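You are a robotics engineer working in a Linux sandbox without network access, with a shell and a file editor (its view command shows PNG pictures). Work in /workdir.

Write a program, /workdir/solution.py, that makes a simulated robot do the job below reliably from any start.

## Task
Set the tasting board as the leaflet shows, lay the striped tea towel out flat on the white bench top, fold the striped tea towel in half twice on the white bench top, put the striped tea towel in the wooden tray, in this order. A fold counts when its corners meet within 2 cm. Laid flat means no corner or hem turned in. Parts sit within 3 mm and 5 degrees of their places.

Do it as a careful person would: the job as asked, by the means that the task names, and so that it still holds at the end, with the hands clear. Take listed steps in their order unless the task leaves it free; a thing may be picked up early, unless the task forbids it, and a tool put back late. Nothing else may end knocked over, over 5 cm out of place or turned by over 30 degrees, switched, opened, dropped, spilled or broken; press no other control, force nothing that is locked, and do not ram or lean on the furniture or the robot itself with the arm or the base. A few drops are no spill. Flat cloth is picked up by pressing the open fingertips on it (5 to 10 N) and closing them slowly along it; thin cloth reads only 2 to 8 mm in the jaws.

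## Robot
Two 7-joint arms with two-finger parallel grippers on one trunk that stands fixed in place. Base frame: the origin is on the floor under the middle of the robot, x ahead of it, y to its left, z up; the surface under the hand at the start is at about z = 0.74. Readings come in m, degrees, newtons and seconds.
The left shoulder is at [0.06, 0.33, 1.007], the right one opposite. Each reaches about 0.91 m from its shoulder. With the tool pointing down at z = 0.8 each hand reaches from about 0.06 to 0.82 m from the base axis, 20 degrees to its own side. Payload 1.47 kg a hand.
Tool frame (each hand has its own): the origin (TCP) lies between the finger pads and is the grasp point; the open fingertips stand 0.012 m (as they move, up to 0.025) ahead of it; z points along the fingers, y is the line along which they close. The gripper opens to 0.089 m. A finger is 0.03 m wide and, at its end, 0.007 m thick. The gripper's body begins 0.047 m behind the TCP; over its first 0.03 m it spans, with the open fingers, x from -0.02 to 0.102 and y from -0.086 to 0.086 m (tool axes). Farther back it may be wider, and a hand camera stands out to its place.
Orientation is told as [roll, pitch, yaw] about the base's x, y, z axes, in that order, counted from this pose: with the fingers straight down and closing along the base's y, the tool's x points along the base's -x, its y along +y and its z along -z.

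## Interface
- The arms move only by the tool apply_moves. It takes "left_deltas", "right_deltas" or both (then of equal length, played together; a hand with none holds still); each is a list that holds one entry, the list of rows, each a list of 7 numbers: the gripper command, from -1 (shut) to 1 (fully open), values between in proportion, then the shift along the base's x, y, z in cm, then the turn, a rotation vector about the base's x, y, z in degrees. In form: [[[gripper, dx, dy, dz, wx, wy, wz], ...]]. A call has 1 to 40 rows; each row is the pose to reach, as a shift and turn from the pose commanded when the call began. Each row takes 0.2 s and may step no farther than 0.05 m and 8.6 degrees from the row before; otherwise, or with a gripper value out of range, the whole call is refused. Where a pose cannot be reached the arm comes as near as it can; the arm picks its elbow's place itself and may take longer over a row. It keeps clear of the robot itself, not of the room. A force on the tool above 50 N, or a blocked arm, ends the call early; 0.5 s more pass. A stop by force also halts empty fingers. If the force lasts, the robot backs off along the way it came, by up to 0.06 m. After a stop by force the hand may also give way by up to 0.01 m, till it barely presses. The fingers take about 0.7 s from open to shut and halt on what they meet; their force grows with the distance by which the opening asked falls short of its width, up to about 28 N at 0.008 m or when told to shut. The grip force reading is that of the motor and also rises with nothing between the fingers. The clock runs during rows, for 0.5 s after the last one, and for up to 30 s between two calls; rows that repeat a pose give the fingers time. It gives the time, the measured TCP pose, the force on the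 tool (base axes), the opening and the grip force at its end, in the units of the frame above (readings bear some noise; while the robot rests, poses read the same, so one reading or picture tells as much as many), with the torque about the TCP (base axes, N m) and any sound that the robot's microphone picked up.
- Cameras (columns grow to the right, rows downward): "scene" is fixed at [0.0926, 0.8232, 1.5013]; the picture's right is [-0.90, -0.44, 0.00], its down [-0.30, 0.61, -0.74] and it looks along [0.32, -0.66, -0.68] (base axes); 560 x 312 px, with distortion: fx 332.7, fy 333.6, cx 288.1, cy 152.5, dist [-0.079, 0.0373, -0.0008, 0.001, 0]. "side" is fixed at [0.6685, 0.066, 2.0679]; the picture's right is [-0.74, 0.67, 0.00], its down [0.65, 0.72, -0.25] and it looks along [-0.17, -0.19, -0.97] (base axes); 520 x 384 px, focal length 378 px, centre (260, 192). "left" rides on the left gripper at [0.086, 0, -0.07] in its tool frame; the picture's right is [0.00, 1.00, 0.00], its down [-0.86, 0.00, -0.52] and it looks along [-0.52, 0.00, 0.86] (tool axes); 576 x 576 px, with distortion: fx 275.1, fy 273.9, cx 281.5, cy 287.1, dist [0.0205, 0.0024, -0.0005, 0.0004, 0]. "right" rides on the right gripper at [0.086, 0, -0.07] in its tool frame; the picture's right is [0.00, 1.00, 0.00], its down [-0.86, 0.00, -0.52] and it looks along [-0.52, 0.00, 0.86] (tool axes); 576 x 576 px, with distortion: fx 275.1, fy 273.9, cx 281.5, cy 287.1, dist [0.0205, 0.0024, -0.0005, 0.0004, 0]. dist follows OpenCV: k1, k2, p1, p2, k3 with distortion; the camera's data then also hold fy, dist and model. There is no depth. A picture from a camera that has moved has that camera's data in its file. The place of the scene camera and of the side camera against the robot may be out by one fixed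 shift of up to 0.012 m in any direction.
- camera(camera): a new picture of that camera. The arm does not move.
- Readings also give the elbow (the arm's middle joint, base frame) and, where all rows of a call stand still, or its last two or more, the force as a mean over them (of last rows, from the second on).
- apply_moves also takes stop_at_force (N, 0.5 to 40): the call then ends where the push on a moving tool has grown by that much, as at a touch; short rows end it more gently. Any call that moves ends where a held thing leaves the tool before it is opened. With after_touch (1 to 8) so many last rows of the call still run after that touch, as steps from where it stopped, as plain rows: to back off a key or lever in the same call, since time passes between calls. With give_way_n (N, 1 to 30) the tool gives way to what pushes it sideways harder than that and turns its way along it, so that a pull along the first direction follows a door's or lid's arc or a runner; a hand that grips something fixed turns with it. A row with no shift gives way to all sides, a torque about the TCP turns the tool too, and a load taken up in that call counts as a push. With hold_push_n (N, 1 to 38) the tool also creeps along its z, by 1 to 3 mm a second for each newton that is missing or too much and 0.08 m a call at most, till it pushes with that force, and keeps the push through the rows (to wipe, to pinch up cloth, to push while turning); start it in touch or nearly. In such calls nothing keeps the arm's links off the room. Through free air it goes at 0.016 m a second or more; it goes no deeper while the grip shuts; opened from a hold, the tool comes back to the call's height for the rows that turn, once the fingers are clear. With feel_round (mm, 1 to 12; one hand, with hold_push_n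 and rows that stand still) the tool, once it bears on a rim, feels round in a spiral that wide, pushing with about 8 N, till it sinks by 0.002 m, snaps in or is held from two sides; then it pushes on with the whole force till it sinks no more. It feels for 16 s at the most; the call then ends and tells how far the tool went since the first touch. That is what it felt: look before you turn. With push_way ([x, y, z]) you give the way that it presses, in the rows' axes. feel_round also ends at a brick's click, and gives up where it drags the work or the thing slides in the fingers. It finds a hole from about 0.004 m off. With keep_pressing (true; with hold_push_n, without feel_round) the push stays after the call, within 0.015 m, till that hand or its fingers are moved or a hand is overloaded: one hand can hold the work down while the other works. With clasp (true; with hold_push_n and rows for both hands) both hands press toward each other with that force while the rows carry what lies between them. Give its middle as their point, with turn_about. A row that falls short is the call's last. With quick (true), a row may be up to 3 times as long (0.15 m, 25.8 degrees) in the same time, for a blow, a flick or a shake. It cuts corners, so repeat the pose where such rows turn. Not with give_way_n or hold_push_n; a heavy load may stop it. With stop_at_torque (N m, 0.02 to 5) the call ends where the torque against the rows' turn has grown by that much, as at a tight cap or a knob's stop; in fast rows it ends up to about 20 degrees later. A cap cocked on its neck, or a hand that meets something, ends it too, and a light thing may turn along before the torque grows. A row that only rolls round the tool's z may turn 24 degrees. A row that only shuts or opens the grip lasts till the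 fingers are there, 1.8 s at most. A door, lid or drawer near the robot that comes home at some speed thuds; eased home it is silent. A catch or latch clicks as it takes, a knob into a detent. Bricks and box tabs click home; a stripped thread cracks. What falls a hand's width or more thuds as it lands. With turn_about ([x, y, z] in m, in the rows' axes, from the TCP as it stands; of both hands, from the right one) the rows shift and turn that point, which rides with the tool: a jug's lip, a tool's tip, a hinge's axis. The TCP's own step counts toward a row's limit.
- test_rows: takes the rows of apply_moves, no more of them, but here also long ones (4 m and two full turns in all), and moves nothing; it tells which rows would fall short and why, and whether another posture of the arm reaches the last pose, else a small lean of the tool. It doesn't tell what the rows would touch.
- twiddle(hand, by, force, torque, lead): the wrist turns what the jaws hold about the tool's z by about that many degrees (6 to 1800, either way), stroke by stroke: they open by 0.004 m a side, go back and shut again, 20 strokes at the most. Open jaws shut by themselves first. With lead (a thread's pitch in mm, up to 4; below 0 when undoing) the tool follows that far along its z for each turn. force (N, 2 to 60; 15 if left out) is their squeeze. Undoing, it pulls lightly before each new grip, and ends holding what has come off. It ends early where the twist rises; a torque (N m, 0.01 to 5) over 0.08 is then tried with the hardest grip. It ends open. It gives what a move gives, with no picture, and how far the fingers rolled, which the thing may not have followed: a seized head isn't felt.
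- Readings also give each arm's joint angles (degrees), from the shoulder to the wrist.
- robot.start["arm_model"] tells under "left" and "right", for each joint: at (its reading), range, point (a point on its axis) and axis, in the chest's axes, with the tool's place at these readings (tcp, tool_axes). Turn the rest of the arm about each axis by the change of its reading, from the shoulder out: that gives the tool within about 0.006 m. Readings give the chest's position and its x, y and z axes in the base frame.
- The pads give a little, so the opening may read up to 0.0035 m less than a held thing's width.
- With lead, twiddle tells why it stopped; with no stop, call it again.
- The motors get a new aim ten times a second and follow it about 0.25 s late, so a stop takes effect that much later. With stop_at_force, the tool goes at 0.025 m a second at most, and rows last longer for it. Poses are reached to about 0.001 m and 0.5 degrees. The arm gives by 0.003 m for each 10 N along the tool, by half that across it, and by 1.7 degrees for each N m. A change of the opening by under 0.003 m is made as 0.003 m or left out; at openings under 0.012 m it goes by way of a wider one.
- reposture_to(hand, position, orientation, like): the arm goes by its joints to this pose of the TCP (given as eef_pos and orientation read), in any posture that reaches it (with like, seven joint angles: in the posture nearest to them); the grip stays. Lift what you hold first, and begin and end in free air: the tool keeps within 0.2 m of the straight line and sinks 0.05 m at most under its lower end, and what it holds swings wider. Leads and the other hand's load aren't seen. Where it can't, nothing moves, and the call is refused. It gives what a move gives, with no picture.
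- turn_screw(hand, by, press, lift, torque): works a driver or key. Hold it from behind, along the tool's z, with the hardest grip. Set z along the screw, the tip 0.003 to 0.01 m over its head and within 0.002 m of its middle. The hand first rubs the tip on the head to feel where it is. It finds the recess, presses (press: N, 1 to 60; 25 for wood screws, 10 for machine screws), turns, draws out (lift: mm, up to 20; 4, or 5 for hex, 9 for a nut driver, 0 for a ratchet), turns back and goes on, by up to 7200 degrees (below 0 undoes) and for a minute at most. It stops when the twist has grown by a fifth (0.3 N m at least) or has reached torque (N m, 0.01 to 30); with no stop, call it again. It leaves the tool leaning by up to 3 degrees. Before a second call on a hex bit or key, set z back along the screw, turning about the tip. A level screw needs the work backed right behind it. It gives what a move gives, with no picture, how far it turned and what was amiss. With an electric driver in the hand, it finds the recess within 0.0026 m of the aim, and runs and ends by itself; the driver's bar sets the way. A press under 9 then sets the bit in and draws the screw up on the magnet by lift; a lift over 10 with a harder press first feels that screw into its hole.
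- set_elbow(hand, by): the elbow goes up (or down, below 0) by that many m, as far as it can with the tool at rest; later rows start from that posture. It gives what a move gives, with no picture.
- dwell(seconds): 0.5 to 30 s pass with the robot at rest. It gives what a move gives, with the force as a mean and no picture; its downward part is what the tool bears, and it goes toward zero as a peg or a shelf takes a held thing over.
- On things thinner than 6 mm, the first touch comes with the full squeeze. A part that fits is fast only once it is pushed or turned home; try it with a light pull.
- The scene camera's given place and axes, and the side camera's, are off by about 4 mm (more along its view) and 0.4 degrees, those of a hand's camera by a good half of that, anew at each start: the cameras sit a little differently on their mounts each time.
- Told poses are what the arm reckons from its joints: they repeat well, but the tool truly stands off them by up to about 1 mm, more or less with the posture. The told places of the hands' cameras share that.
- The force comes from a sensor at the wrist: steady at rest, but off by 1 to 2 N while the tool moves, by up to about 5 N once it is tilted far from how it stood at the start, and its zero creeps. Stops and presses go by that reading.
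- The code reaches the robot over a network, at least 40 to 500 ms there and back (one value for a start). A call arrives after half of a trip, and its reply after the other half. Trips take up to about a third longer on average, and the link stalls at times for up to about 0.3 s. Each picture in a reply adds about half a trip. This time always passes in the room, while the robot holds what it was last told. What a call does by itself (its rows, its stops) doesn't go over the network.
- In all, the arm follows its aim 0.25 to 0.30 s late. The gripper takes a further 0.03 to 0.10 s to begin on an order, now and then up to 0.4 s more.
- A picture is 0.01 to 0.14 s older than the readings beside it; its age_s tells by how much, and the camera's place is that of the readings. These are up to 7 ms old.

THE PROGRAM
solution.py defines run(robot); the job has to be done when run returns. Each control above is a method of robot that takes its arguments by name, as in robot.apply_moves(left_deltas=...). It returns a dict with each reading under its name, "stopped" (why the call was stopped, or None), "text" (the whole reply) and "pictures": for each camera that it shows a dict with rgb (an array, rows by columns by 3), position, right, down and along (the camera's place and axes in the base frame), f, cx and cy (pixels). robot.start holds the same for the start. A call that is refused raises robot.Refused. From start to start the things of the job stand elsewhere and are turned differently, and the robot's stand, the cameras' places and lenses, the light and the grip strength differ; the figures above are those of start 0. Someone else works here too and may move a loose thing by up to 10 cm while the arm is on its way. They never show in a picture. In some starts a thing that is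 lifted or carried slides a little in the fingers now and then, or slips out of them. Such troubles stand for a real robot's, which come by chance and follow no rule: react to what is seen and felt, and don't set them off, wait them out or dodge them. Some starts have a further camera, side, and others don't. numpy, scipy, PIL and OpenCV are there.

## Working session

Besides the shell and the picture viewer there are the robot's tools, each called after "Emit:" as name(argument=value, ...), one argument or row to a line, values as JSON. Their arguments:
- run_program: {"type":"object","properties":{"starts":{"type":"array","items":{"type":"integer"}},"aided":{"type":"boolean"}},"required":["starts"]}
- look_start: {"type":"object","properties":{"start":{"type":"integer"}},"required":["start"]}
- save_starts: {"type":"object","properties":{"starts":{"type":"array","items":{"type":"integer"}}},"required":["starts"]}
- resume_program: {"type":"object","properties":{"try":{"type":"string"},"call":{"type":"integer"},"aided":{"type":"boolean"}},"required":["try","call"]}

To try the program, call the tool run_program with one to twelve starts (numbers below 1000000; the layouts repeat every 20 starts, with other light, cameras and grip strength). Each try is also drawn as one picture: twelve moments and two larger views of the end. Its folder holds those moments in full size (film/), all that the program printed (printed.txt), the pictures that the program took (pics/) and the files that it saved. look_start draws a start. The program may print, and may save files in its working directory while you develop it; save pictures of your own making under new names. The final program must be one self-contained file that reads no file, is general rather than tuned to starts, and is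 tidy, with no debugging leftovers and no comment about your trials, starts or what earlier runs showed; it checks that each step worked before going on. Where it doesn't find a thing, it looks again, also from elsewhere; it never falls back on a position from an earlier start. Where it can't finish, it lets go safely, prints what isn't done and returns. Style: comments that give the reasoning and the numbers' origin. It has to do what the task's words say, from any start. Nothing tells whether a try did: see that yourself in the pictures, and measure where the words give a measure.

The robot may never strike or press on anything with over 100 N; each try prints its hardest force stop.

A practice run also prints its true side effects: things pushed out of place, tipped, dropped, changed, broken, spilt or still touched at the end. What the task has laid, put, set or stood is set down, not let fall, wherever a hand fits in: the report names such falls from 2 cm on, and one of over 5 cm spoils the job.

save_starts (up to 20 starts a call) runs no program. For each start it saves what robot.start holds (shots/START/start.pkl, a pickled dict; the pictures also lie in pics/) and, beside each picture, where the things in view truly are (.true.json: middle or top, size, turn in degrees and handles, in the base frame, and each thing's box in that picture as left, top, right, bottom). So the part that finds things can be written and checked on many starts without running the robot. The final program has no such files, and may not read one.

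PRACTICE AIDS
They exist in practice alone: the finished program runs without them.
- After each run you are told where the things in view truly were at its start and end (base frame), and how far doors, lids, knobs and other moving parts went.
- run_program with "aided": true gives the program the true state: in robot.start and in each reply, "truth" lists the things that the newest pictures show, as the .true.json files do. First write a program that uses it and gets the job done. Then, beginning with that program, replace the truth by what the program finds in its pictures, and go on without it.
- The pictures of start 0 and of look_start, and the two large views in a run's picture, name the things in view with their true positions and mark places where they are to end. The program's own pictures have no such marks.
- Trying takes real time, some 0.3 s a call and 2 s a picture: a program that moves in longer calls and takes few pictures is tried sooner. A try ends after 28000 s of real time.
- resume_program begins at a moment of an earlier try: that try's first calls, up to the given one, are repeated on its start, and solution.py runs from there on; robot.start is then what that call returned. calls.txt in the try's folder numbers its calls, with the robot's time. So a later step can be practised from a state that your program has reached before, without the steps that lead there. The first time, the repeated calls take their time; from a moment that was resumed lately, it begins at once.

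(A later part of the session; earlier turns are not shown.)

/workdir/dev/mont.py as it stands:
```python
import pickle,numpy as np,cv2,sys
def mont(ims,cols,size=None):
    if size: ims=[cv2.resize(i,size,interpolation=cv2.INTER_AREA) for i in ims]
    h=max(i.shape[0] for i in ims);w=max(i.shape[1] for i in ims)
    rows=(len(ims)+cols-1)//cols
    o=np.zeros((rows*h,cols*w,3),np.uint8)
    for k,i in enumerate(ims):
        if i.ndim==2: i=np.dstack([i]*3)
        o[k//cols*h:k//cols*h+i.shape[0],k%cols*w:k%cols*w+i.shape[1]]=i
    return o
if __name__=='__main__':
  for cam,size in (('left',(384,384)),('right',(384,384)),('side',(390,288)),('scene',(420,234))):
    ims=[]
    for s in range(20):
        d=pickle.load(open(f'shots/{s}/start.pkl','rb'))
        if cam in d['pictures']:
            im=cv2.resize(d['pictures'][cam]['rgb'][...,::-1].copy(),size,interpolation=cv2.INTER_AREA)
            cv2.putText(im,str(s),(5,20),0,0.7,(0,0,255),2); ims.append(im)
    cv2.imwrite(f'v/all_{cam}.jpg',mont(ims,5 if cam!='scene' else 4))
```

```bash
cd /workdir && cat src/35_bench.py && cat src/50_towel_see.py && cat src/20_camera.py && cat dev/dbg.py dev/draw.py dev/f1.py dev/tl.sh dev/vw.py dev/kin.py dev/t_sw.py
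```

```text
class Part:
    def __init__(self, kind, xy, foot_z):
        self.kind, self.xy, self.foot_z = kind, xy, foot_z

    @property
    def block(self):
        return Block(self.xy, self.foot_z + self.kind.height, radius=0.0295)


class Bench:
    """Where things stand, as last seen, and the looks that keep it up to date."""

    def __init__(self, arms):
        self.arms = arms
        self.tray = self.board = self.edge = self.leaflet = None
        self.parts = []

    def blocks(self, without=None):
        known = [self.tray, self.board, *(self.leaflet or [])]
        return [b for b in known if b] + [p.block for p in self.parts if p is not without]

    def clearance(self, points, without=None):
        return min([b.clearance(points) for b in self.blocks(without)], default=1.0)

    def rise(self, hands, z=CLEAR_Z):
        """Lifts these hands straight up, if they are lower than z."""
        low = {h: in_reach(h, self.arms.pose[h].but(z=z)) for h in hands
               if self.arms.pose[h].z < z - 0.005}
        if low:
            self.arms.move(low)

    def travel(self, poses, rest=0):
        """Takes empty hands to these poses, over everything that stands on the bench."""
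        self.rise(poses)
        for z in np.arange(CLEAR_Z, 1.09, 0.035):
            ways = {h: [in_reach(h, p.but(z=max(p.z, z))) for p in (self.arms.pose[h], goal)]
                    for h, goal in poses.items()}
            if all(self.clearance(hand_points(a.toward(b, t))) > 0.01
                   for a, b in ways.values() for t in np.linspace(0.1, 0.9, 9)):
                break
        self.arms.move({h: way + [in_reach(h, poses[h])] for h, way in ways.items()}, rest=rest)

    def look_at(self, hand, xy, z, yaw):
        """A picture with xy some 12 degrees off straight down, mid-way in the free field."""
        ahead = CAMERA_OUT - 0.21 * (z + CAMERA_UP - BENCH_Z)
        self.travel({hand: Pose(xy + ahead * direction(yaw), z, yaw)}, rest=2)
        return self.arms.picture(hand)

    def survey(self):
        # Both cameras turn inward: that is the short way round from the start, at a height
        # above the leaflet.
        self.arms.move({h: in_reach(h, p.but(z=1.08, gap=FULL_GAP)) for h, p in self.arms.pose.items()})
        self.travel({"left": Pose((0.43, 0.12), 1.08, 90), "right": Pose((0.43, -0.42), 1.08, 270)}, 2)
        self.find_tray(self.arms.picture("right"))
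        for count, pic in enumerate(self.left_views()):
            if count and self.board and self.edge and self.leaflet and self.all_parts_seen():
                break
        if not (self.board and self.edge):
            raise Failed("the board or the bench's edge was not found")
        # With no leaflet in sight, nothing behind the board counts as free.
        self.leaflet = self.leaflet or [Block(self.board.xy + (0.29, 0.0), 1.0, (0.3, 0.6))]

    def left_views(self):
        """Pictures of the left part of the bench from ever new places, each taken in."""
        for xy, z, yaw in (((0.43, 0.12), 1.08, 90), ((0.43, 0.36), 1.08, 90), ((0.55, 0.25), 1.06, 30),
                           ((0.42, -0.05), 1.04, 90), ((0.35, 0.2), 1.0, 180), ((0.35, 0.42), 1.0, 180),
                           ((0.58, 0.4), 1.03, 180), ((0.56, 0.12), 1.03, 180)):
            self.travel({"left": Pose(xy, z, yaw)}, rest=2)
            pic = self.arms.picture("left")
            self.board = find_board(pic) or self.board
            self.edge = self.edge or find_front_edge(pic, self.tray)
            if self.board:
                self.leaflet = self.leaflet or find_leaflet(pic, self.board)
            if self.leaflet:
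                self.note_parts(pic)
            yield pic

    def find_tray(self, pic):
        for y in (-0.55, -0.35, -0.6, -0.45):
            tray, whole = find_tray(pic)
            if whole:
                self.tray = tray
                return
            pic = self.look_at("right", tray.xy if tray else np.array([0.45, y]), 1.08,
                               self.arms.pose["right"].yaw)
        raise Failed("the tray was not found")

    def note_parts(self, pic, centre=None, reach=0.45):
        """Takes in the loose parts that this picture shows."""
        for kind in (BOWL, CUP, LID):
            for xy in find_rings(pic, kind, BENCH_Z, centre, reach):
                # The leaflet has prints of all parts: whatever is seen through it is not there.
                sight = np.linspace(pic["position"], (*xy, BENCH_Z + kind.rim), 30)
                if self.board.beside(xy) > 0.01 and all(b.clearance(sight) > 0 for b in self.leaflet):
                    self.note(Part(kind, xy, BENCH_Z))

    def note(self, part):
        """A part replaces whatever was thought to stand in its place."""
        self.parts = [p for p in self.parts
                      if dist(p.xy, part.xy) > 0.04 or p.foot_z + 0.03 < part.foot_z] + [part]

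    def all_parts_seen(self):
        kinds = [p.kind for p in self.parts]
        return CUP in kinds and LID in kinds and kinds.count(BOWL) >= 3


# ---------------------------------------------------------------------------- seeing the towel

# The towel, measured lying flat: the stripes run along its length; each edge band is blue.
TOWEL_LENGTH, TOWEL_WIDTH = 0.395, 0.294
STRIPE_PERIOD, WHITE_STRIPE, EDGE_BANDS = 0.038, 0.0125, (0.026, 0.016)


class Tip:
    """A point that sticks out of the towel's outline.

    match is near 1 where the stripes round it are those of a corner lying open.
    """

    def __init__(self, xy, inward, match, along=None, band=None):
        self.xy, self.inward, self.match, self.along, self.band = xy, inward, match, along, band
        self.is_corner = match > 0.7


class TowelView:
    """The towel's blue stripes and outline in a plan of the bench."""

    def __init__(self, plan):
        self.plan = plan
        colour = plan.colour
        # Lit folds still have twice as much blue as red; the bluest shadows have 1.3 times.
        blue = (colour[..., 2] > 1.6 * colour[..., 0]) & (colour[..., 2] > 0.25) & plan.seen
        blue = plan.opened(blue, 0.003)
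        blobs = plan.outlines(plan.closed(blue, 0.031))   # bridges the white stripes
        self.found = bool(blobs) and area_of(blobs[0]) > 0.002
        if self.found:
            self.outline = blobs[0]
            self.mask = plan.filled(self.outline)
            self.blue = blue & self.mask
            self.area = area_of(self.outline)
            self.centre = plan.xy[self.mask].mean(0)
            self.whole = plan.shows_all(self.outline)

    def rectangle(self):
        """The rectangle that most of the outline lies on; its yaw is that of its shorter side."""
        def block(p):
            return Block(p[:2], BENCH_Z, p[2:4], np.degrees(p[4]))

        first = Block.round_outline(self.outline, BENCH_Z)
        fit = least_squares(lambda p: block(p).beside(self.outline) / 0.0015,
                            [*first.xy, *(first.size - 0.002), np.radians(first.yaw)],
                            x_scale=0.002, loss="cauchy")
        return block(fit.x)

    def gap_to(self, places):
        """How far each place is from the outline."""
        return np.linalg.norm(self.outline - np.asarray(places)[:, None], axis=2).min(1)

    def tips(self):
        """The outline's convex points, each tried against the pattern of a corner."""
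        line, reach = self.outline, int(0.024 / self.plan.cell)
        chord = (np.roll(line, reach, 0) + np.roll(line, -reach, 0)) / 2
        jut = np.linalg.norm(chord - line, axis=1) * self.plan.sample(self.mask, chord)
        tips = []
        for i in np.argsort(-jut):
            if jut[i] < 0.0075:
                break
            if all(dist(line[i], t.xy) > 0.022 for t in tips):
                tips.append(self._as_corner(line[i], unit(chord[i] - line[i])))
        return tips

    def _as_corner(self, xy, inward):
        # A patch of 45 by 62 mm from the corner on takes in the edge band, the first white
        # stripe and part of the next blue one; a 10 mm margin round it has to be bare bench.
        u, v = (a.ravel() for a in np.meshgrid(np.arange(-0.0085, 0.045, 0.003),
                                               np.arange(-0.0085, 0.062, 0.003)))
        shifts = np.stack(np.meshgrid(*[np.arange(-0.004, 0.0041, 0.002)] * 2), -1).reshape(-1, 2)
        best = Tip(xy, inward, 0.0)
        for band in EDGE_BANDS:
            inside = (u > 0) & (v > 0)
            stripe = inside & ((v < band) | ((v - band) % STRIPE_PERIOD > WHITE_STRIPE))
            parts = (stripe, inside & ~stripe, (u < 0) & (v > 0), v < 0)
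            for side in (1, -1):
                for turn in np.arange(-28.0, 29.0, 4.0):
                    along = direction(heading(inward) - 45 * side + turn)
                    across = side * left_of(along)
                    patch = np.outer(u, along) + np.outer(v, across)
                    right = self.plan.sample(self.blue, xy + shifts[:, None] + patch) == stripe
                    score = np.prod([right[:, part].mean(1) for part in parts], axis=0)
                    k = np.argmax(score)
                    if score[k] > best.match:
                        best = Tip(xy + shifts[k], unit(along + across), score[k], along, band)
        return best if best.match > 0.5 else Tip(xy, inward, best.match)


# ---------------------------------------------------------------------------- pictures

def project(pic, points):
    """Pixels of base-frame points (OpenCV's lens model); NaN behind the camera."""
    d = np.asarray(points, float) - pic["position"]
    depth = d @ pic["along"]
    depth = np.where(depth > 1e-3, depth, np.nan)
    x, y = (d @ pic["right"]) / depth, (d @ pic["down"]) / depth
    if pic.get("dist") is not None:
        k1, k2, p1, p2, k3 = pic["dist"]
        r2 = x * x + y * y
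        gain = 1 + r2 * (k1 + r2 * (k2 + r2 * k3))
        x, y = (x * gain + 2 * p1 * x * y + p2 * (r2 + 2 * x * x),
                y * gain + p1 * (r2 + 2 * y * y) + 2 * p2 * x * y)
    return np.stack([pic["cx"] + pic["f"] * x, pic["cy"] + pic.get("fy", pic["f"]) * y], -1)


def camera_axes(pic):
    return np.column_stack([pic["right"], pic["down"], pic["along"]])


def remounted(pic, mount):
    """The picture with its camera shifted (m) and turned (rad) by mount, in its own axes."""
    right, down, along = (camera_axes(pic) @ Rotation.from_rotvec(mount[3:]).as_matrix()).T
    return {**pic, "position": pic["position"] + camera_axes(pic) @ mount[:3],
            "right": right, "down": down, "along": along}


def fit_mount(views, z):
    """How the camera sits on its mount, and where some spots at height z truly are.

    Each view is a picture and where it puts the spots; the right mount makes the views agree.
    """
    def places(mount):
        for pic, spots in views:
            true = remounted(pic, mount)
            rays = np.column_stack([spots, np.full(len(spots), z)]) - pic["position"]
            rays = rays @ camera_axes(pic) @ camera_axes(true).T
            yield true["position"][:2] + rays[:, :2] * (z - true["position"][2]) / rays[:, 2:]

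    def disagreement(mount):
        seen = np.array(list(places(mount)))
        # Spots are good to 0.4 mm; the mount is said to be off by 2.5 mm and 0.25 degrees.
        return np.concatenate([(seen - seen.mean(0)).ravel() / 0.0004,
                               mount[:3] / 0.0025, mount[3:] / np.radians(0.25)])

    mount = least_squares(disagreement, np.zeros(6), x_scale=0.002, loss="soft_l1").x
    return mount, np.mean(list(places(mount)), 0)


def unobstructed(pic, uv):
    """Pixels of a hand camera that its fingers, what they hold and the gripper leave free."""
    u, v = uv[..., 0], uv[..., 1]
    if pic["gap"] > 0.08:
        free = (v < 330) | ((u > 192) & (u < 374) & (v < 495))
    else:
        free = v < 296
    return free & (u > 1) & (u < 574) & (v > 1)


class Plan:
    """A hand camera's picture redrawn as seen from straight above, true to scale at height z.

    Rows run along x and columns along y. The colours are divided by the bench top's, which
    takes out the light and the colour cast.
    """

    def __init__(self, pic, z, centre=None, reach=0.45, cell=0.001):
        if centre is None:
            centre = pic["position"][:2] + 0.12 * unit(pic["along"][:2])
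        self.pic, self.z, self.cell = pic, z, cell
        self.low = np.asarray(centre, float) - reach
        xs, ys = (np.arange(a, a + 2 * r, cell) for a, r in zip(self.low, np.broadcast_to(reach, 2)))
        self.xy = np.stack(np.meshgrid(xs, ys, indexing="ij"), -1)
        uv = project(pic, np.dstack([self.xy, np.full(self.xy.shape[:2], z)]))
        uv = np.nan_to_num(uv, nan=-9.0).astype(np.float32)
        self.seen = unobstructed(pic, uv)
        self.colour = cv2.remap(balanced(pic), uv[..., 0], uv[..., 1], cv2.INTER_LINEAR,
                                borderMode=cv2.BORDER_REPLICATE)

    def sample(self, image, xy):
        """The image's values at base-frame places, from the nearest cell."""
        index = np.rint((np.asarray(xy) - self.low) / self.cell).astype(int)
        return image[np.clip(index[..., 0], 0, image.shape[0] - 1),
                     np.clip(index[..., 1], 0, image.shape[1] - 1)]

    def disc(self, diameter):
        size = 2 * int(diameter / self.cell / 2) + 1
        return cv2.getStructuringElement(cv2.MORPH_ELLIPSE, (size, size))

    def closed(self, mask, diameter):
        return cv2.morphologyEx(mask.astype(np.uint8), cv2.MORPH_CLOSE, self.disc(diameter)) > 0

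    def opened(self, mask, diameter):
        return cv2.morphologyEx(mask.astype(np.uint8), cv2.MORPH_OPEN, self.disc(diameter)) > 0

    def outlines(self, mask):
        """Each blob's outline in base-frame metres, the largest blob first."""
        found, _ = cv2.findContours(mask.astype(np.uint8), cv2.RETR_EXTERNAL, cv2.CHAIN_APPROX_NONE)
        found = sorted(found, key=cv2.contourArea, reverse=True)
        return [self.low + self.cell * c[:, 0, ::-1] for c in found]

    def filled(self, outline):
        mask = np.zeros(self.seen.shape, np.uint8)
        cells = np.rint((outline - self.low) / self.cell).astype(np.int32)[:, ::-1]
        return cv2.fillPoly(mask, [np.ascontiguousarray(cells)], 1) > 0

    def shows_all(self, outline):
        """Whether the picture shows some 5 mm all round this outline."""
        round_it = outline[:, None] + 0.005 * np.array([[1, 0], [-1, 0], [0, 1], [0, -1]])
        inside = (round_it > self.low).all() and (round_it < self.xy[-1, -1]).all()
        return bool(inside and self.sample(self.seen, round_it).all())


def balanced(pic):
    """The picture divided by the bench top's colour: the commonest bright, nearly grey one."""
    if "balanced" not in pic:
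        rgb = pic["rgb"].astype(np.float32) + 1.0
        pixels = rgb[:296:3, ::3].reshape(-1, 3)
        tint = pixels[:, 2] / pixels[:, 0]
        grey = pixels[(tint > 0.62) & (tint < 1.25)]
        grey = grey if len(grey) > 500 else pixels
        bright = grey[grey.sum(1) >= np.percentile(grey.sum(1), 55)]
        pic["balanced"] = rgb / np.median(bright, axis=0)
    return pic["balanced"]


def area_of(outline):
    return cv2.contourArea(outline.astype(np.float32))

# ---------------- development only ----------------
import time as _time, pickle as _pickle
_T0=_time.time(); _LOG=[]; _N=[0]
def log(*a):
    with open('log.txt','a') as f: f.write(' '.join(np.array2string(x,precision=4,suppress_small=True) if isinstance(x,np.ndarray) else (f'{x:.4g}' if isinstance(x,float) else str(x)) for x in a)+'\n')
def truth(r,name): return [t for t in (r.get('truth') or []) if t['name']==name]
class Spy:
    def __init__(s,robot):
        s.r=robot; s.start=robot.start; s.Refused=robot.Refused; s.n=0; s.truth=robot.start.get('truth')
        if 'left_eef_pos' not in s.start: s.start={**s.start,**s.dwell(seconds=0.5)}
    def __getattr__(s,name):
        f=getattr(s.r,name)
        def g(**kw):
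            r=f(**kw); s.n+=1
            if r.get('truth'): s.truth=r['truth']
            if name=='camera':
                c=kw['camera']; p=r['pictures'][c]
                _pickle.dump({'pic':{k:v for k,v in p.items() if k!='rgb'},'truth':r.get('truth'),'r':{k:v for k,v in r.items() if k not in('pictures','truth','text')}},open(f'c{s.n:03d}_{c}.pkl','wb'))
                log(f'  #{s.n} camera {c}')
            elif name=='test_rows':
                if 'fall short' in r['text']: log(f'  #{s.n} test',r['text'][:260])
            else:
                hs=[h for h in HANDS if h+'_deltas' in kw] or ([kw['hand']] if 'hand' in kw else [])
                extra=[l for l in r['text'].split('\n') if not l.startswith(('clock','left_','right_','chest','left joints','right joints'))]
                o={k:v for k,v in kw.items() if 'deltas' not in k}
                t=truth(r,'striped tea towel')
                log(f"  #{s.n} {r['clock']:.1f}s/{_time.time()-_T0:.0f} {name[:5]}",o or '',*[f"{h[0]} n{len(kw.get(h+'_deltas',[[]])[0])} {r[h+'_eef_pos']} {r[h+'_orientation']} F{r.get(h+'_mean force') or r[h+'_force']} g{r[h+'_finger_gap']}/{r[h+'_gripper_force']} J{[int(j) for j in r[h+'_joint angles']]}" for h in hs],*[e[:230] for e in extra], ('\n        T '+str(t[0]['own_corners'])+' '+str(t[0]['lies_open'])+' '+str(t[0]['top_z'])) if t and globals().get('LOGT') else '')
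            return r
        return g
TN={'brewing cup':'brewing cup','lid':'china lid','bowl':'tasting bowl'}
def near(A,kind,xy):
    T=[t for t in A.robot.truth or [] if t['name']==TN[kind.name]]
    if T:
        t=min(T,key=lambda t:dist(t['centre'][:2],xy)); log('      true',np.array(t['centre'][:2])-xy,'foot',t['foot_top_z'][0],'tilt',t['tilt'])
def tlog(S):
    for t in S.truth or []:
        if t['name'] in('tasting board','brewing cup','china lid','tasting bowl'): log('   true',t['name'],t['centre'],t.get('yaw'),t.get('tilt'),t.get('foot_top_z'))
def draw_view(V,tips=(),C=None,extra=(),txt=''):
    P=V.plan; o=np.clip(P.colour*190,0,255).astype(np.uint8)[...,::-1].copy(); o[~P.seen]//=2
    o=np.ascontiguousarray(o[::-1,::-1]); H,W=o.shape[:2]
    px=lambda q:(int(W-1-(q[1]-P.low[1])/P.cell),int(H-1-(q[0]-P.low[0])/P.cell))
    for t in tips:
        cv2.line(o,px(t.xy),px(t.xy+0.015*t.inward),(0,255,0),2); cv2.putText(o,f'{100*t.match:.0f}',px(t.xy-0.022*t.inward+[-.006,.012]),0,0.6,(0,110,0) if not t.is_corner else (200,0,200),2)
    if C is not None:
        for k,c in enumerate(C): cv2.circle(o,px(c),4,(0,0,255),-1); cv2.putText(o,str(k),px(c),0,0.7,(0,0,255),2)
    for q in extra: cv2.circle(o,px(q),10,(255,255,255),2)
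    o=o[130:-130,70:-70].copy(); cv2.putText(o,txt,(3,o.shape[0]-8),0,0.8,(0,0,255),2)
    return o
def tw(W):
    t=truth({'truth':W.arms.robot.truth},'striped tea towel'); return t[0] if t else None
def tsum(W):
    t=tw(W)
    if not t: return ''
    C=np.array(t['own_corners']); S=[dist(C[i,:2],C[j,:2]) for i,j in ((0,1),(2,3),(1,2),(3,0),(0,2),(1,3))]
    return f"open {t['lies_open']} top {t['top_z']} d{[int(round(1e3*x)) for x in S]} z{[int(round(1e3*z-740)) for z in C[:,2]]}".replace(', ',' ')
_K=[0]
def dlook(W,V):
    if not V.found: return log("LOOK nothing")
    _K[0]+=1; t=tw(W)
    cv2.imwrite(f'o{_K[0]:02d}.jpg',draw_view(V,V.tips() if V.found and V.area<0.1 else (),t and t['own_corners'],txt=str(t and t['lies_open'])))
    log('LOOK',_K[0],'call',W.arms.robot.n,tsum(W),'area',V.area,'' if V.whole else 'NOT WHOLE')
def dwhich(W,*spots):
    t=tw(W)
    if t:
        C=np.array(t['own_corners'])[:,:2]
        log('   is',*[f'c{np.argmin(np.linalg.norm(C-s,axis=1))}@{1e3*np.linalg.norm(C-s,axis=1).min():.0f}' for s in spots])
PAR={}
def run(robot):
    S=Spy(robot); A=Arms(S); B=Bench(A)
    rng=np.random.default_rng(int(1e4*(A.pose['left'].xy.sum()+A.pose['right'].z)))
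    PAR.update(depth=0.021,side=0.016,gap=0.036,rel=str(rng.choice(['plain','press'])),drag=0.04,rounds=5); log(PAR)
    try:
        B.survey(); BoardSetter(B).run()
        W=TowelWork(B); log('TOWEL call',S.n,'origin',W.origin,'mid',W.middle)
        _pickle.dump((B.tray.__dict__,B.board.__dict__,B.edge,[b.__dict__ for b in B.leaflet],[(p.kind.name,p.xy,p.foot_z) for p in B.parts],A.mount),open('bench.pkl','wb'))
        W.spread_out()
    except Exception as e:
        import traceback; log(traceback.format_exc())
#!/bin/bash
# towel-stage digest
for r in /workdir/runs/$1*; do echo "--- $(basename $r)"; python3 - "$r/log.txt" <<'P'
import sys,re
t=open(sys.argv[1]).read()
t=t[t.find('TOWEL'):] if 'TOWEL' in t else t[-600:]
t=re.sub(r'\n \[',' [',t); t=re.sub(r'\[ +','[',t); t=re.sub(r' +\]',']',t)
out=''
if 'Traceback' in t:
    k=t.find('Traceback'); tb=t[k:].strip().split('\n'); t=t[:k]+'\nLOOK!! '+' | '.join(x.strip() for x in tb[-4:] if '~~' not in x and '^^' not in x)
for l in t.split('\n'):
    if l.startswith('  #'):
        if re.search('passed its limit|out of reach|blocked|fall short',l): out+='\n     !!'+re.sub(r'J\[.*?\]|stops so far.*? N|\(the readings.*','',l)[:250]+'\n    '
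    elif l and not l.startswith('        T') and l!='faults None': out+=('\n' if l.startswith('LOOK') else ' ')+re.sub(' +',' ',l.strip())[:260]
print(out.strip())
P
done
#!/usr/bin/env python3
"""vw.py RUN cols scale names... -> v/a.jpg"""
import cv2,sys,glob,os,re
sys.path.insert(0,'/workdir/dev')
from mont import mont
runs=[]
for a in sys.argv[1].split(','):
    runs+=sorted(glob.glob('/workdir/runs/'+a+('' if '_start' in a else '_*')),key=lambda r:int(re.findall(r'start(\d+)',r)[0]))
cols=int(sys.argv[2]); sc=float(sys.argv[3])
ims=[]
for run in runs:
  for n in sys.argv[4:]:
    for f in sorted(glob.glob(run+'/'+n+'.png')+glob.glob(run+'/'+n+'.jpg')):
        im=cv2.resize(cv2.imread(f),None,fx=sc,fy=sc,interpolation=cv2.INTER_AREA if sc<1 else cv2.INTER_CUBIC)
        cv2.putText(im,re.findall(r'start(\d+)',run)[0]+' '+os.path.basename(f)[:-4],(3,14),0,0.5,(0,0,255),1); ims.append(im)
cv2.imwrite(os.environ.get('O','/workdir/v/a.jpg'),mont(ims,cols),[1,88])
import pickle,numpy as np
from scipy.spatial.transform import Rotation as Rot
from scipy.optimize import least_squares
M=pickle.load(open('/workdir/shots/0/start.pkl','rb'))['arm_model']
DOWN=np.diag([-1.,1,-1])
def rodr(a,t):
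    K=np.array([[0,-a[2],a[1]],[a[2],0,-a[0]],[-a[1],a[0],0]]); return np.eye(3)+np.sin(t)*K+(1-np.cos(t))*K@K
def fk(h,q):
    m=M[h]; R=np.eye(3); t=np.array([0,0,1.007]); P=[];A=[]
    for a,p,q0,qi in zip(m['axis'],m['point'],m['at'],q):
        a=np.array(a)/np.linalg.norm(a); p=np.array(p)
        P.append(R@p+t); A.append(R@a)
        Ri=rodr(a,np.radians(qi-q0)); t=t+R@(p-Ri@p); R=R@Ri
    return R@np.array(m['tcp'])+t, R@np.array(m['tool_axes']).T, np.array(P), np.array(A)
def ik(h,p,rot,q0,it=60):
    Rt=rot.as_matrix()@DOWN; lo,hi=np.array(M[h]['range']).T; q=np.array(q0,float)
    for _ in range(it):
        x,R,P,A=fk(h,q); e=np.r_[p-x,0.3*Rot.from_matrix(Rt@R.T).as_rotvec()]
        if np.linalg.norm(e)<3e-4: return q,0
        J=np.r_[np.cross(A,x-P).T,0.3*A.T]
        for _ in range(2):
            dq=np.degrees(J.T@np.linalg.solve(J@J.T+1e-4*np.eye(6),e))
            bad=((q<=lo+1)&(dq<0))|((q>=hi-1)&(dq>0)); J[:,bad]=0
            if not bad.any(): break
        dq*=min(1,15/np.abs(dq).max()); q=np.clip(q+dq,lo+1,hi-1)
    return q,np.linalg.norm(e)
def rpy(r=0,p=0,y=0): return Rot.from_euler('xyz',[r,p,y],degrees=True)
if __name__=='__main__':
    print(fk('right',[93.7, -20.3, -67.9, 116.7, -10.0, 87.3, -148.4])[0], fk('left',[-4.0, -13.8, 13.5, 177.0, 6.2, -13.1, -176.5])[0])
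    for z,pitch in ((0.765,0),(0.765,20),(0.765,-20),(0.9,0),(1.05,0),(1.05,-30),(1.15,0),(1.15,-30)):
        print('z',z,'pitch',pitch,end=': ')
        ok=[]
        for r in np.arange(0.1,0.95,0.02):
            q,e=ik('left',np.array([0.06+r,0.33,z]),rpy(0,pitch,0)*rpy(0,0,120),[0,0,0,110,0,70,-60])
            if e==0: ok.append(r)
        print(round(min(ok),2),round(max(ok),2))
    for y in (0,90,180,270): print(y,ik('left',np.array([0.5,0.33,0.8]),rpy(0,0,y),[0,0,0,110,0,70,-170+y])[0].round(),ik('right',np.array([0.5,-0.33,0.8]),rpy(0,0,-y),[0,0,0,110,0,70,-170+y])[0].round())
import re,glob,sys,numpy as np
sys.path.insert(0,'dev'); from kin import *
def sw(h,q):
    x,R,P,A=fk(h,q); s,e,w=P[0],P[3],P[4]; n=(w-s)/np.linalg.norm(w-s); up=np.array([0,0,1.])-n*n[2]; up/=np.linalg.norm(up); v=e-s
    return np.degrees(np.arctan2(v@np.cross(up,n),v@up))*(1 if h=='left' else -1)
f,h,a,b=sys.argv[1],sys.argv[2],int(sys.argv[3]),int(sys.argv[4])
for l in open(f):
    m=re.search(r' %s n(\d+) \[([^\]]*)\] \[([^\]]*)\] F\[[^\]]*\] g\S+ J\[([^\]]*)\]'%h[0],l)
    if m:
        n=int(re.match(r'  #(\d+)',l)[1])
        if a<=n<=b and int(m[1])>7:
            q=[float(x) for x in m[4].split(',')]; print(n,np.round([float(x) for x in m[2].split(',')],2),m[3].split(',')[2],[int(x) for x in q],'sw',round(sw(h,q)))
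```

```bash
cd /workdir && cat dev/mock.py dev/ld.py dev/x6.py dev/xc.py; sed -n 1,60p src/30_room.py
```

```text
import sys,traceback; sys.path.insert(0,'/workdir/dev')
from ld import *
G={'log':lambda *a:None,'dlook':lambda *a:None,'dwhich':lambda *a:None,'near':lambda *a:None,'PAR':dict(depth=0.021,side=0.016,gap=0.036,rel='press',drag=0.04,rounds=4)}
load_src(G); globals().update({k:v for k,v in G.items() if k[0]!='_'})
class Mock:
    def __init__(s,pics,rng):
        s.pics,s.rng=pics,rng; s.A=None; s.n=0
        s.P={'left':Pose((0.5,0.2),0.85,130),'right':Pose((0.43,-0.42),1.08,270)}; s.start=s.rep(None)
    def rep(s,stopped):
        r={'stopped':stopped,'text':''}
        for h,p in s.P.items():
            r[h+'_eef_pos']=list(p.pos); r[h+'_orientation']=list(p.rot.as_euler('xyz',degrees=True)); r[h+'_force']=[0,0,0]
            r[h+'_finger_gap']=p.gap if p.gap>0 else s.rng.choice([0.0025,0.0],p=[.985,.015]); r[h+'_joint angles']=[0]*6+[(p.yaw-mid_yaw(h,p.xy))*(1 if h=='left' else -1)]
        return r
    def camera(s,camera): return {'pictures':{camera:s.pics[s.rng.integers(len(s.pics))]}}
    def apply_moves(s,**kw):
        s.n+=1; k=-1; stopped=None
        for h in s.paths:
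            R=np.array([[0]*7]+kw[h+'_deltas'][0]); rot=Rotation.from_rotvec(R[:,4:],degrees=True)
            if np.linalg.norm(np.diff(R[:,1:4],axis=0),axis=1).max()>5 or np.degrees((rot[1:]*rot[:-1].inv()).magnitude().max())>8.6: raise RuntimeError('refused')
        if 'stop_at_force' in kw and len(s.paths)==2:
            want=s.rng.choice([0.26,0.26,0.35,0.46]); sp=[dist(a.xy,b.xy) for a,b in zip(*s.paths.values())]; k=int(np.argmin(np.abs(np.array(sp)-want))); stopped='f'
        for h,p in s.paths.items():
            s.P[h]=p[k]
            for q in p[:k if k>0 else None]:
                if abs(q.yaw-mid_yaw(h,q.xy))>172: s.warn('yaw '+h)
                if stretch(h,q)>0.645: s.warn('far '+h)
                if stretch(h,q)<0.11: s.warn('near '+h)
            if s.B.clearance(np.vstack([hand_points(q) for q in p]))<0: s.warn('hit '+h+str(np.argmin([b.clearance(np.vstack([hand_points(q) for q in p])) for b in s.B.blocks()])))
        return s.rep(stopped)
    def warn(s,w):
        f=[x.name for x in traceback.extract_stack() if x.filename=='<string>']; W[(w,'/'.join(f[2:6]))]=W.get((w,'/'.join(f[2:6])),0)+1
W={}
def make(run,rng,pics):
    M=Mock(pics,rng); A=Arms(M); B=Bench(A); M.B=B
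    rows=A._rows
    def spy(paths): M.paths=paths; return rows(paths)
    A._rows=spy
    tray,board,B.edge,leaf,parts,A.mount=pickle.load(open(run+'/bench.pkl','rb'))
    blk=lambda d:Block(d['xy'],d['top'],d['size'],d['yaw'],d['radius'])
    B.tray,B.board,B.leaflet=blk(tray),blk(board),[blk(d) for d in leaf]
    B.parts=[Part({k.name:k for k in (CUP,LID,BOWL)}[n],xy,z) for n,xy,z in parts]
    return B
if __name__=='__main__':
  for run in sorted(glob.glob('runs/'+sys.argv[1]+'*')):
    if not os.path.exists(run+'/bench.pkl'): continue
    pics=[p for n,c,p,d in load_run(run) if c=='right'][1:]
    for seed in range(int(sys.argv[2])):
        B=make(run,np.random.default_rng(seed),pics)
        try: eval(sys.argv[3] if len(sys.argv)>3 else 'TowelWork(B).spread_out()')
        except Failed as e:
            if 'lie flat' not in str(e): print(run,seed,e,'/'.join(x.name for x in traceback.extract_tb(e.__traceback__)[1:]))
        except Exception: print(run,seed,traceback.format_exc()[-900:])
  print(W)
import pickle,glob,json,cv2,numpy as np,os,re
def load_run(run):
    """list of (n,cam,pic,meta) in order"""
    out=[]
    pk=sorted(glob.glob(run+'/c[0-9]*_*.pkl'),key=lambda f:int(re.findall(r'/c(\d+)_',f)[0]))
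    pics=sorted([f for f in glob.glob(run+'/pics/*.png') if not os.path.basename(f).startswith('000_')],key=lambda f:int(os.path.basename(f).split('_')[0]))
    J=[(f,json.load(open(f[:-4]+'.json'))) for f in pics]; j=0
    for f in pk:
        d=pickle.load(open(f,'rb')); cam=f[:-4].split('_')[-1]; p=d['pic']
        while j<len(J) and not (J[j][0].endswith(cam+'.png') and np.allclose(J[j][1]['position'],p['position'],atol=2e-4)): j+=1
        if j==len(J): break
        p['gap']=d['r'].get(cam+'_finger_gap',0.089)
        for k in ('position','right','down','along'): p[k]=np.array(p[k],float)
        p['rgb']=cv2.imread(J[j][0])[...,::-1].copy(); j+=1
        out.append((int(re.findall(r'/c(\d+)_',f)[0]),cam,p,d))
    return out

def load_src(G):
    exec(''.join(open(f).read() for f in sorted(glob.glob('/workdir/src/[1-8]*.py'))),G)
BXY=(0.696,-0.11)
def spread(x):
    C=x.corners(); return max(dist(a,b) for a in C for b in C)
def L(c,th,z,d,yl,gap=0,ln=0,tl=0):
    u=direction(th)
    return {'left':fit_reach('left',Pose(c+u*d/2,z,th+yl,-u*ln+tl*left_of(u),gap)),'right':fit_reach('right',Pose(c-u*d/2,z,th,u*ln,gap))}
def pinch(x,G,jam,push=7):
    A=x.A
    x.go({h:p.but(z=0.779+0.0002*np.linalg.norm(p.lean)) for h,p in G.items()},step=0.02)
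    P={h:A.pose[h] for h in G}
    A.play({h:[p]*4+[p.but(gap=p.gap*t,xy=p.xy+[0.0002*(k%2),0]) for k,t in enumerate((0.85,0.7,0.55,0.4,0.25,0,0,0),1)] for h,p in P.items()},hold_push_n=push)
    log('PINCH',{h:A.gap(h) for h in G})
    for h in G:
        for k in range(2):
            if A.gap(h)>jam:
                p=A.pose[h]; y=p.axes[:2,1]*(1 if k else -1)
                A.play({h:[p.but(gap=0.022),p.but(gap=0.022,lean=p.lean+6*y,z=p.z+0.001),p.but(gap=0.022,lean=p.lean+12*y,z=p.z+0.002),p.but(gap=0.0,lean=p.lean+12*y,z=p.z+0.002),p.but(gap=0.0,lean=p.lean+6*y,z=p.z+0.002),p.but(gap=0,z=p.z+0.002)]})
                log('UNJAM',h,A.gap(h))
    x.go({h:fit_reach(h,A.pose[h].but(z=A.pose[h].z+0.04)) for h in G},step=0.02,rest=2)
    log('LIFTED',{h:A.gap(h) for h in G})
def run(robot):
    x=X(robot); A=x.A; x.k=3; e=x.edge; cy=x.cy
    x.look()
    C=x.corners(); m=C[:,:2].mean(0)
    o=np.argsort(C[:,0]); u=left_of(unit(C[o[2:],:2].mean(0)-C[o[:2],:2].mean(0)))
    w=0.195; d=w-0.036; c=m-u*w/2; th=heading(u); log('th',th)
    G=L(c,th,0.765,d,180,0.066,7); x.reach2(G); pinch(x,G,0.007); A.picture('left'); A.picture('right')
    x.go(L(c,th,0.93,d,180,0,7),step=0.025,rest=1); log('hang2',x.corners()); A.picture('left')
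    c=np.array([e+0.18,cy-0.02]); a=np.array([1.,0])
    x.go(L(c-0.1*a,90,0.93,d,180,0,7),step=0.025,rest=3)
    W=[L(c+t*a,90,z,d,180,0,7) for t,z in ((-0.03,0.885),(0.045,0.80),(0.075,0.777))]
    x.go({h:[w[h] for w in W] for h in HANDS},step=0.02); log('laid2',x.corners())
    A.play({h:[A.pose[h].but(gap=0.04)]*2 for h in HANDS})
    x.look(); log('end2',x.corners(),spread(x))
    pts=x.V.outline; right=pts[np.abs(pts[:,0]-x.V.centre[0])<0.01,1].min()
    G={'right':Pose([x.V.centre[0],right+0.018],0.765,180,gap=0.05)}
    x.go({'right':G['right'].but(z=0.84)}); A.picture('right'); pinch(x,G,0.012); A.picture('right')
    p=A.pose['right']
    t=np.array([x.bx-0.16,x.by-0.36]); b=np.array([0,1.])
    x.go({'right':[p.but(xy=[t[0],p.xy[1]-0.03],z=0.84),p.but(xy=t+0.1*b,z=0.84)]},step=0.02); log('hang3',x.corners()); A.picture('right'); A.picture('scene')
    x.go({'right':[p.but(xy=t+k*b,z=z) for k,z in ((0.0,0.83),(-0.085,0.785))]},step=0.02); log('laid3',x.corners())
    A.play({'right':[A.pose['right'].but(gap=0.04)]*2}); x.go({'right':A.pose['right'].but(z=0.88)}); x.go({'right':Pose(t,0.98,180)}); A.picture('right'); log('end3',x.corners(),spread(x),x.tw()['lies_open'],x.tw()['top_z'])
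LOGT=True
BENCH=0.74
def fit_reach(h,p,way=None):
    way=unit(p.xy-SHOULDER[h]) if way is None else np.array(way,float)
    for k in range(0,71,2):
        q=p.but(lean=p.lean+k*way)
        if stretch(h,q)<0.618: return q
    return q
class X:
    def __init__(s,robot):
        s.A=Arms(Spy(robot)); s.k=0
        s.bx,s.by=truth(robot.start,'white bench top')[0]['top'][:2] if truth(robot.start,'white bench top') else BXY
        s.edge=s.bx-0.34; s.cy=s.by-0.045
        s.rng=np.random.default_rng(int(1e4*s.A.pose['left'].xy.sum()+1e4))
    def tw(s): return truth({'truth':s.A.robot.truth},'striped tea towel')[0]
    def corners(s): return np.array(s.tw()['own_corners'])
    def sides(s):
        C=s.corners()[:,:2]; return np.array([dist(C[i],C[(i+1)%4]) for i in range(4)]+[dist(C[0],C[2]),dist(C[1],C[3])])
    def go(s,ways,**kw):
        A=s.A
        P=A.trace(ways,step=0.04)
        n=len(next(iter(P.values()))); m=min(room_between(*[P[h][i] if h in P else A.pose[h] for h in HANDS]) for i in range(n))
        if m<0.005: log('!!! ROOM',m)
        if m<-0.015: raise Failed('room')
        return A.move(ways,**kw)
    def look(s,z=0.743):
        A=s.A; bx,by=s.bx,s.by
        s.go({h:fit_reach(h,A.pose[h].but(z=max(A.pose[h].z,0.87))) for h in HANDS})
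        s.go({'left':Pose([0.36,0.33],1.0,270)}) if s.k==0 else None
        s.go({'right':Pose([s.edge+0.21,by-0.09],1.1,90),'left':Pose([0.36,0.33],1.0,270)},rest=1,step=0.048)
        p=A.picture('right'); V=TowelView(Plan(p,(s.edge-0.02,by-0.28),(s.edge+0.50,by+0.22),z)); V.T=V.tips() if V.found else []
        s.V=V; s.k+=1; s.C=s.corners(); s.save(); log('LOOK',s.k,'call',A.robot.n,'sides',s.sides(),'z',s.C[:,2],s.tw()['lies_open'],s.tw()['top_z'])
        return V
    def save(s,extra=(),txt=''):
        o=draw_view(s.V,s.V.T,s.C,extra); cv2.putText(o,txt,(3,510),0,0.55,(0,0,0)); cv2.imwrite(f'o{s.k}.png',o)
    def pinch(s,G,push=7):
        A=s.A
        s.go({h:p.but(z=0.777+0.0002*np.linalg.norm(p.lean)) for h,p in G.items()},step=0.02)
        P={h:A.pose[h] for h in G}
        A.play({h:[p]*4+[p.but(gap=p.gap*t,xy=p.xy+[0.0002*(k%2),0]) for k,t in enumerate((0.8,0.6,0.4,0,0,0),1)] for h,p in P.items()},hold_push_n=push)
        s.go({h:fit_reach(h,A.pose[h].but(z=A.pose[h].z+0.04)) for h in G},step=0.02,rest=2)
        ok={h:A.gap(h)>0.001 for h in G}; log('PINCH',{h:A.gap(h) for h in G})
        return all(ok.values())
    def abort(s,hs):
        A=s.A
        s.go({h:A.pose[h].but(z=0.775) for h in hs},step=0.02); A.play({h:[A.pose[h].but(gap=0.05)] for h in hs})
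    def drag1(s,e):
        A=s.A; by=s.by
        p=Pose(e,0.86,90 if s.k>1 else 20,gap=0.07)
        p=p.but(yaw=max(p.yaw,mid_yaw('right',e)-160))
        s.go({'right':[p,p.but(z=0.80)]}); s.go({'right':p.but(z=0.77)},stop_at_force=10); A.play({'right':[A.pose['right'].but(gap=0)]*2})
        p=p.but(gap=0,yaw=90)
        s.go({'right':[p.but(z=0.9),fit_reach('right',p.but(xy=[s.edge+0.04,s.cy],z=1.2))]},rest=2)
        s.go({'right':[p.but(xy=[s.edge+0.05,s.cy],z=1.13),fit_reach('right',p.but(xy=[s.edge+0.38,s.cy],z=0.83)),fit_reach('right',p.but(xy=[s.edge+0.40,s.cy],z=0.79))]},step=0.035)
        A.play({'right':[A.pose['right'].but(gap=0.06)]})
    def plan(s,V,depth,side,gap):
        best=None
        for a in V.T:
            for b in V.T:
                d=dist(a.xy,b.xy); u=unit(a.xy-b.xy)
                if not 0.10<d<0.32 or u[1]<0.3: continue
                if max(t.xy[1] for t in (a,b))>s.by+0.15 or min(t.xy[1] for t in (a,b))<s.by-0.21: continue
                sc=sum(np.clip((t.match-0.4)/0.4,0,1)-4*(t.xy[0]-V.centre[0]) for t in (a,b))+3*min(d,0.3)
                if best and sc<best[0]: continue
                def spot(t,o):
                    n=left_of(u)*np.sign(left_of(u)@t.inward)
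                    if t.inward@o>0.35 and t.inward@n>0.35: return t.xy+side*o+depth*n
                    return t.xy+0.02*t.inward
                pa,pb=spot(a,-u),spot(b,u)
                for ln in (0,8,16,24):
                    G={'left':Pose(pa,0.765,wind('left',pa,heading(u)+180),-u*ln,gap),'right':Pose(pb,0.765,wind('right',pb,heading(u)),u*ln,gap)}
                    if max(abs(G[h].yaw-mid_yaw(h,G[h].xy)) for h in HANDS)>172: break
                    if max(stretch(h,G[h]) for h in HANDS)>0.62: break
                    if room_between(G['left'],G['right'])>0.02: best=(sc,G,ln,min(a.match,b.match)); break
        return best
    def reach2(s,G):
        u=unit(G['left'].xy-G['right'].xy)
        s.go({'right':fit_reach('right',G['right'].but(xy=G['right'].xy-0.05*u,z=0.9))},step=0.048)
        s.go({'left':fit_reach('left',G['left'].but(xy=G['left'].xy+0.05*u,z=0.9))},step=0.048)
        s.go({h:G[h].but(z=0.81) for h in HANDS})
    def two(s,G,ln,var):
        A=s.A; d=dist(G['left'].xy,G['right'].xy); e=s.edge
        s.reach2(G)
        if not s.pinch(G): s.abort(HANDS); return False
        def P(x,z,d,gap=0,lean=0):
            l=np.clip(ln*(0.2-d)/max(0.2-d0,0.01),0,ln)
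            return {'left':fit_reach('left',Pose([x,s.cy+d/2],z,270,(lean,-l),gap=gap),None if x<e+0.2 or z<0.9 else (1,0)),'right':fit_reach('right',Pose([x,s.cy-d/2],z,90,(lean,l),gap=gap),None if x<e+0.2 or z<0.9 else (1,0))}
        d0=d; Z=1.19
        H=P(e+0.09,Z,d)
        s.go(H,step=0.035,rest=2)
        log('gaps',A.gap('left'),A.gap('right'))
        if min(A.gap(h) for h in HANDS)>0.001: s.go(P(e+0.09,Z,0.30),stop_at_force=2.5)
        d=dist(A.pose['left'].xy,A.pose['right'].xy)-0.003; log('span',d,'hang',s.corners()[:,2]); s.span=d
        if d>0.25 and var['twd']:
            var['did']='toward'
            s.go(P(e+0.43,1.17,d),step=0.025,rest=5); log('hang',s.corners())
            W=[P(e+0.37,1.12,d),P(e+0.07,0.80,d),P(e+0.03,0.769,d)]
            s.go({h:[w[h] for w in W] for h in HANDS},step=0.03)
            log('before release',s.corners()); p=dict(A.pose)
            A.play({h:[p[h].but(gap=0.045)] for h in HANDS})
            return True
        if var['edge'] and e>0.24:
            var['did']='edge'; W=[P(e-0.03,1.18,d),P(e-0.03,1.10,d),P(e+0.12,1.02,d),P(e+0.35,0.80,d),P(e+0.385,0.772,d)]
        else:
            var['did']='bench'; W=[P(e-0.02,1.175,d),P(e+0.08,1.12,d),P(e+0.35,0.80,d),P(e+0.385,0.772,d)]
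        s.go(W[0],rest=4,step=0.025); log('hang',s.corners()); W=W[1:]
        s.go({h:[w[h] for w in W] for h in HANDS},step=0.03)
        log('before release',s.corners())
        r=var['rel']; p=dict(A.pose); var['did']+=' '+r
        if r=='brush':
            A.play({h:[p[h].but(gap=0.03)]+[fit_reach(h,p[h].but(z=0.771,gap=0.03,xy=p[h].xy+[k*0.01,0])) for k in (1,2,3,4)] for h in HANDS})
        else:
            A.play({h:[p[h].but(gap=0.05)] for h in HANDS})
        return True


# ---------------------------------------------------------------------------- the bench

BENCH_Z = 0.74
CLEAR_Z = 0.87                     # a TCP this high has its fingers above the lidded cup
CAMERA_OUT, CAMERA_UP = 0.086, 0.07
# Sizes as the hand cameras measure them.
BOARD_SIDE, BOARD_Z = 0.149, BENCH_Z + 0.018
TRAY_SIZE, TRAY_FLOOR_Z, TRAY_RIM_Z, TRAY_WALL = (0.225, 0.28), BENCH_Z + 0.005, BENCH_Z + 0.025, 0.008


class Block:
    """An upright obstacle: a rectangle, grown by a radius, up to a height."""

    def __init__(self, xy, top, size=(0.0, 0.0), yaw=0.0, radius=0.0):
        self.xy, self.size = np.array(xy, float), np.array(size, float)
        self.top, self.yaw, self.radius = top, yaw, radius

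    @classmethod
    def round_outline(cls, outline, top):
        """The smallest block round an outline; its yaw is that of its shorter side."""
        xy, size, yaw = cv2.minAreaRect((1000 * outline).astype(np.float32))
        yaw += 90.0 if size[0] > size[1] else 0.0
        return cls(np.array(xy) / 1000, top, np.sort(size) / 1000, (yaw + 90.0) % 180.0 - 90.0)

    @property
    def axes(self):
        return np.array([direction(self.yaw), direction(self.yaw + 90.0)])

    @property
    def corners(self):
        return self.xy + (np.array([(-1, -1), (1, -1), (1, 1), (-1, 1)]) * self.size / 2) @ self.axes

    def beside(self, xy):
        """Level distance of places from the block; below zero inside it."""
        out = np.abs((np.asarray(xy)[..., :2] - self.xy) @ self.axes.T) - self.size / 2
        return (np.linalg.norm(np.maximum(out, 0), axis=-1) + np.minimum(out.max(-1), 0)
                - self.radius)

    def clearance(self, points):
        return np.maximum(self.beside(points), points[..., 2] - self.top).min()


def dark_wood(plan):
    red, _, blue = np.moveaxis(plan.colour, -1, 0)
    return plan.opened((red < 0.62) & (blue < 0.42) & (red > 1.15 * blue) & plan.seen, 0.004)


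def find_board(pic):
    plan = Plan(pic, BOARD_Z, cell=0.0015)
    for outline in plan.outlines(dark_wood(plan))[:4]:
        block = Block.round_outline(outline, BOARD_Z)
        # A slanting view adds up to 18 mm of the board's side to its top.
        if (np.abs(block.size - BOARD_SIDE - 0.006) < 0.014).all() and plan.shows_all(outline):
            return block
    return None


def find_tray(pic):
```

```bash
cd /workdir && dev/tl.sh 026_start13 | cut -c1-330; dev/tl.sh 026_start14 | cut -c1-330; ls runs | tail -14; python3 dev/vw.py 026 4 0.55 o01
```

```text
--- 026_start13
TOWEL call 84 origin [0.3627 -0.2605] mid 0.175
LOOK 1 call 89 open 0.26 top 0.8 d[84 126 167 144 217 152] z[1 1 1 1] area 0.02788 take l 96 is c3@3 pinched 0 pinched 0.0024
LOOK 2 call 101 open 0.34 top 0.859 d[228 240 207 213 31 440] z[1 18 15 119] area 0.0384 NOT WHOLE take r 44 is c1@10 pinched 0.0099 span 0.4831
LOOK 3 call 114 open 0.49 top 0.796 d[258 262 305 360 115 390] z[1 -41 7 56] area 0.05417 take r 87 is c2@6 pinched 0.0024 span 0.2439
LOOK 4 call 129 open 0.92 top 0.768 d[297 274 381 379 473 477] z[3 1 1 8] area 0.103 faults [0.0006 0.0091 0.02 0.0095 0.0247] pinched 0 0 pinched 0.0027 0.0031 span 0.2629 toward {'depth': 0.021, 'side': 0.016, 'gap': 0.036, 'rel': 'plain', 'drag': 0.04, 'rounds': 5}
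LOOK 5 call 148 open 0.97 top 0.757 d[297 291 372 374 473 477] z[1 1 1 1] area 0.1091 faults [0.0027 0.0053 0.0035 0.0045 0.018] pinched 0.0027 0.0024 span 0.2618 toward {'depth': 0.021, 'side': 0.016, 'gap': 0.036, 'rel': 'plain', 'drag': 0.04, 'rounds': 5}
LOOK 6 call 164 open 0.97 top 0.758 d[296 291 378 374 473 481] z[1 2 1 1] area 0.1096 faults [0.0018 0.0045 0.0026 0.0039 0.0167] pinched 0.0027 0.0027 span 0.2614 toward {'depth': 0.021, 'side': 0.016, 'gap': 0.036, 'rel': 'plain', 'drag': 0.04, 'rounds': 5}
LOOK 7 call 180 open 0.97 top 0.758 d[296 292 370 375 474 475] z[1 1 1 1] area 0.1095 faults [0.0013 0.0036 0.0031 0.0042 0.0168] pinched 0.0027 0.0027 span 0.2676 toward {'depth': 0.021, 'side': 0.016, 'gap': 0.036, 'rel': 'plain', 'drag': 0.04, 'rounds': 5}
LOOK!! File "solution.py", line 1313, in spread_out | raise Failed("the towel does not lie flat") | <run_path>.Failed: the towel does not lie flat
--- 026_start14
TOWEL call 83 origin [0.3175 -0.3551] mid 0.175
LOOK 1 call 88 open 0.23 top 0.806 d[77 117 200 165 241 163] z[1 1 2 2] area 0.02369 take l 80 is c3@2 pinched 0 pinched 0.0025
LOOK 2 call 100 open 0.51 top 0.867 d[184 150 291 262 112 440] z[1 1 1 127] area 0.06635 NOT WHOLE take r 89 is c1@1 pinched 0 pinched 0.0028 span 0.4769
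LOOK 3 call 116 open 0.53 top 0.803 d[207 262 321 358 134 455] z[5 30 4 63] area 0.06083 take r 90 is c2@4 pinched 0.002 span 0.247
LOOK 4 call 131 open 0.95 top 0.766 d[296 281 386 354 474 465] z[1 1 1 2] area 0.1073 faults [0.0028 0.0134 0.0158 0.0085 0.0144] pinched 0 0 pinched 0.0081 0.0028 span 0.2726 toward {'depth': 0.021, 'side': 0.016, 'gap': 0.036, 'rel': 'plain', 'drag': 0.04, 'rounds': 5}
LOOK 5 call 150 open 0.93 top 0.757 d[288 290 332 374 472 440] z[1 3 1 6] area 0.1068 faults [0.0051 0.0054 0.0102 0.0039 0.0288] pinched 0.0028 0.0028 span 0.2703 toward {'depth': 0.021, 'side': 0.016, 'gap': 0.036, 'rel': 'plain', 'drag': 0.04, 'rounds': 5}
LOOK 6 call 166 open 0.91 top 0.758 d[283 291 297 380 472 408] z[1 1 3 6] area 0.1049 faults [0.015 0.0069 0.0143 0.0031 0.0341] pinched 0.0025 0.0045 span 0.2736
LOOK 7 call 182 open 0.89 top 0.76 d[286 280 296 369 466 401] z[16 2 6 1] area 0.1004 faults [0.0125 0.0289 0.0181 0.0049 0.0409] take l 91 is c3@4 pinched 0 pinched 0.002
LOOK 8 call 194 open 0.43 top 0.852 d[198 245 189 260 65 433] z[1 1 2 112] area 0.0508 NOT WHOLE take r 81 is c1@4 pinched 0.0011 pinched 0.0059 span 0.4692
LOOK 9 call 210 open 0.54 top 0.791 d[289 272 360 362 111 468] z[6 1 1 50] area 0.06143 take r 91 is c2@3 pinched 0.002 span 0.2502
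LOOK!! File "solution.py", line 1313, in spread_out | raise Failed("the towel does not lie flat") | <run_path>.Failed: the towel does not lie flat
024_start3
024_start9
025_start1
025_start2
025_start3
025_start9
026_start0
026_start13
026_start14
026_start17
026_start18
026_start4
026_start5
026_start8
```

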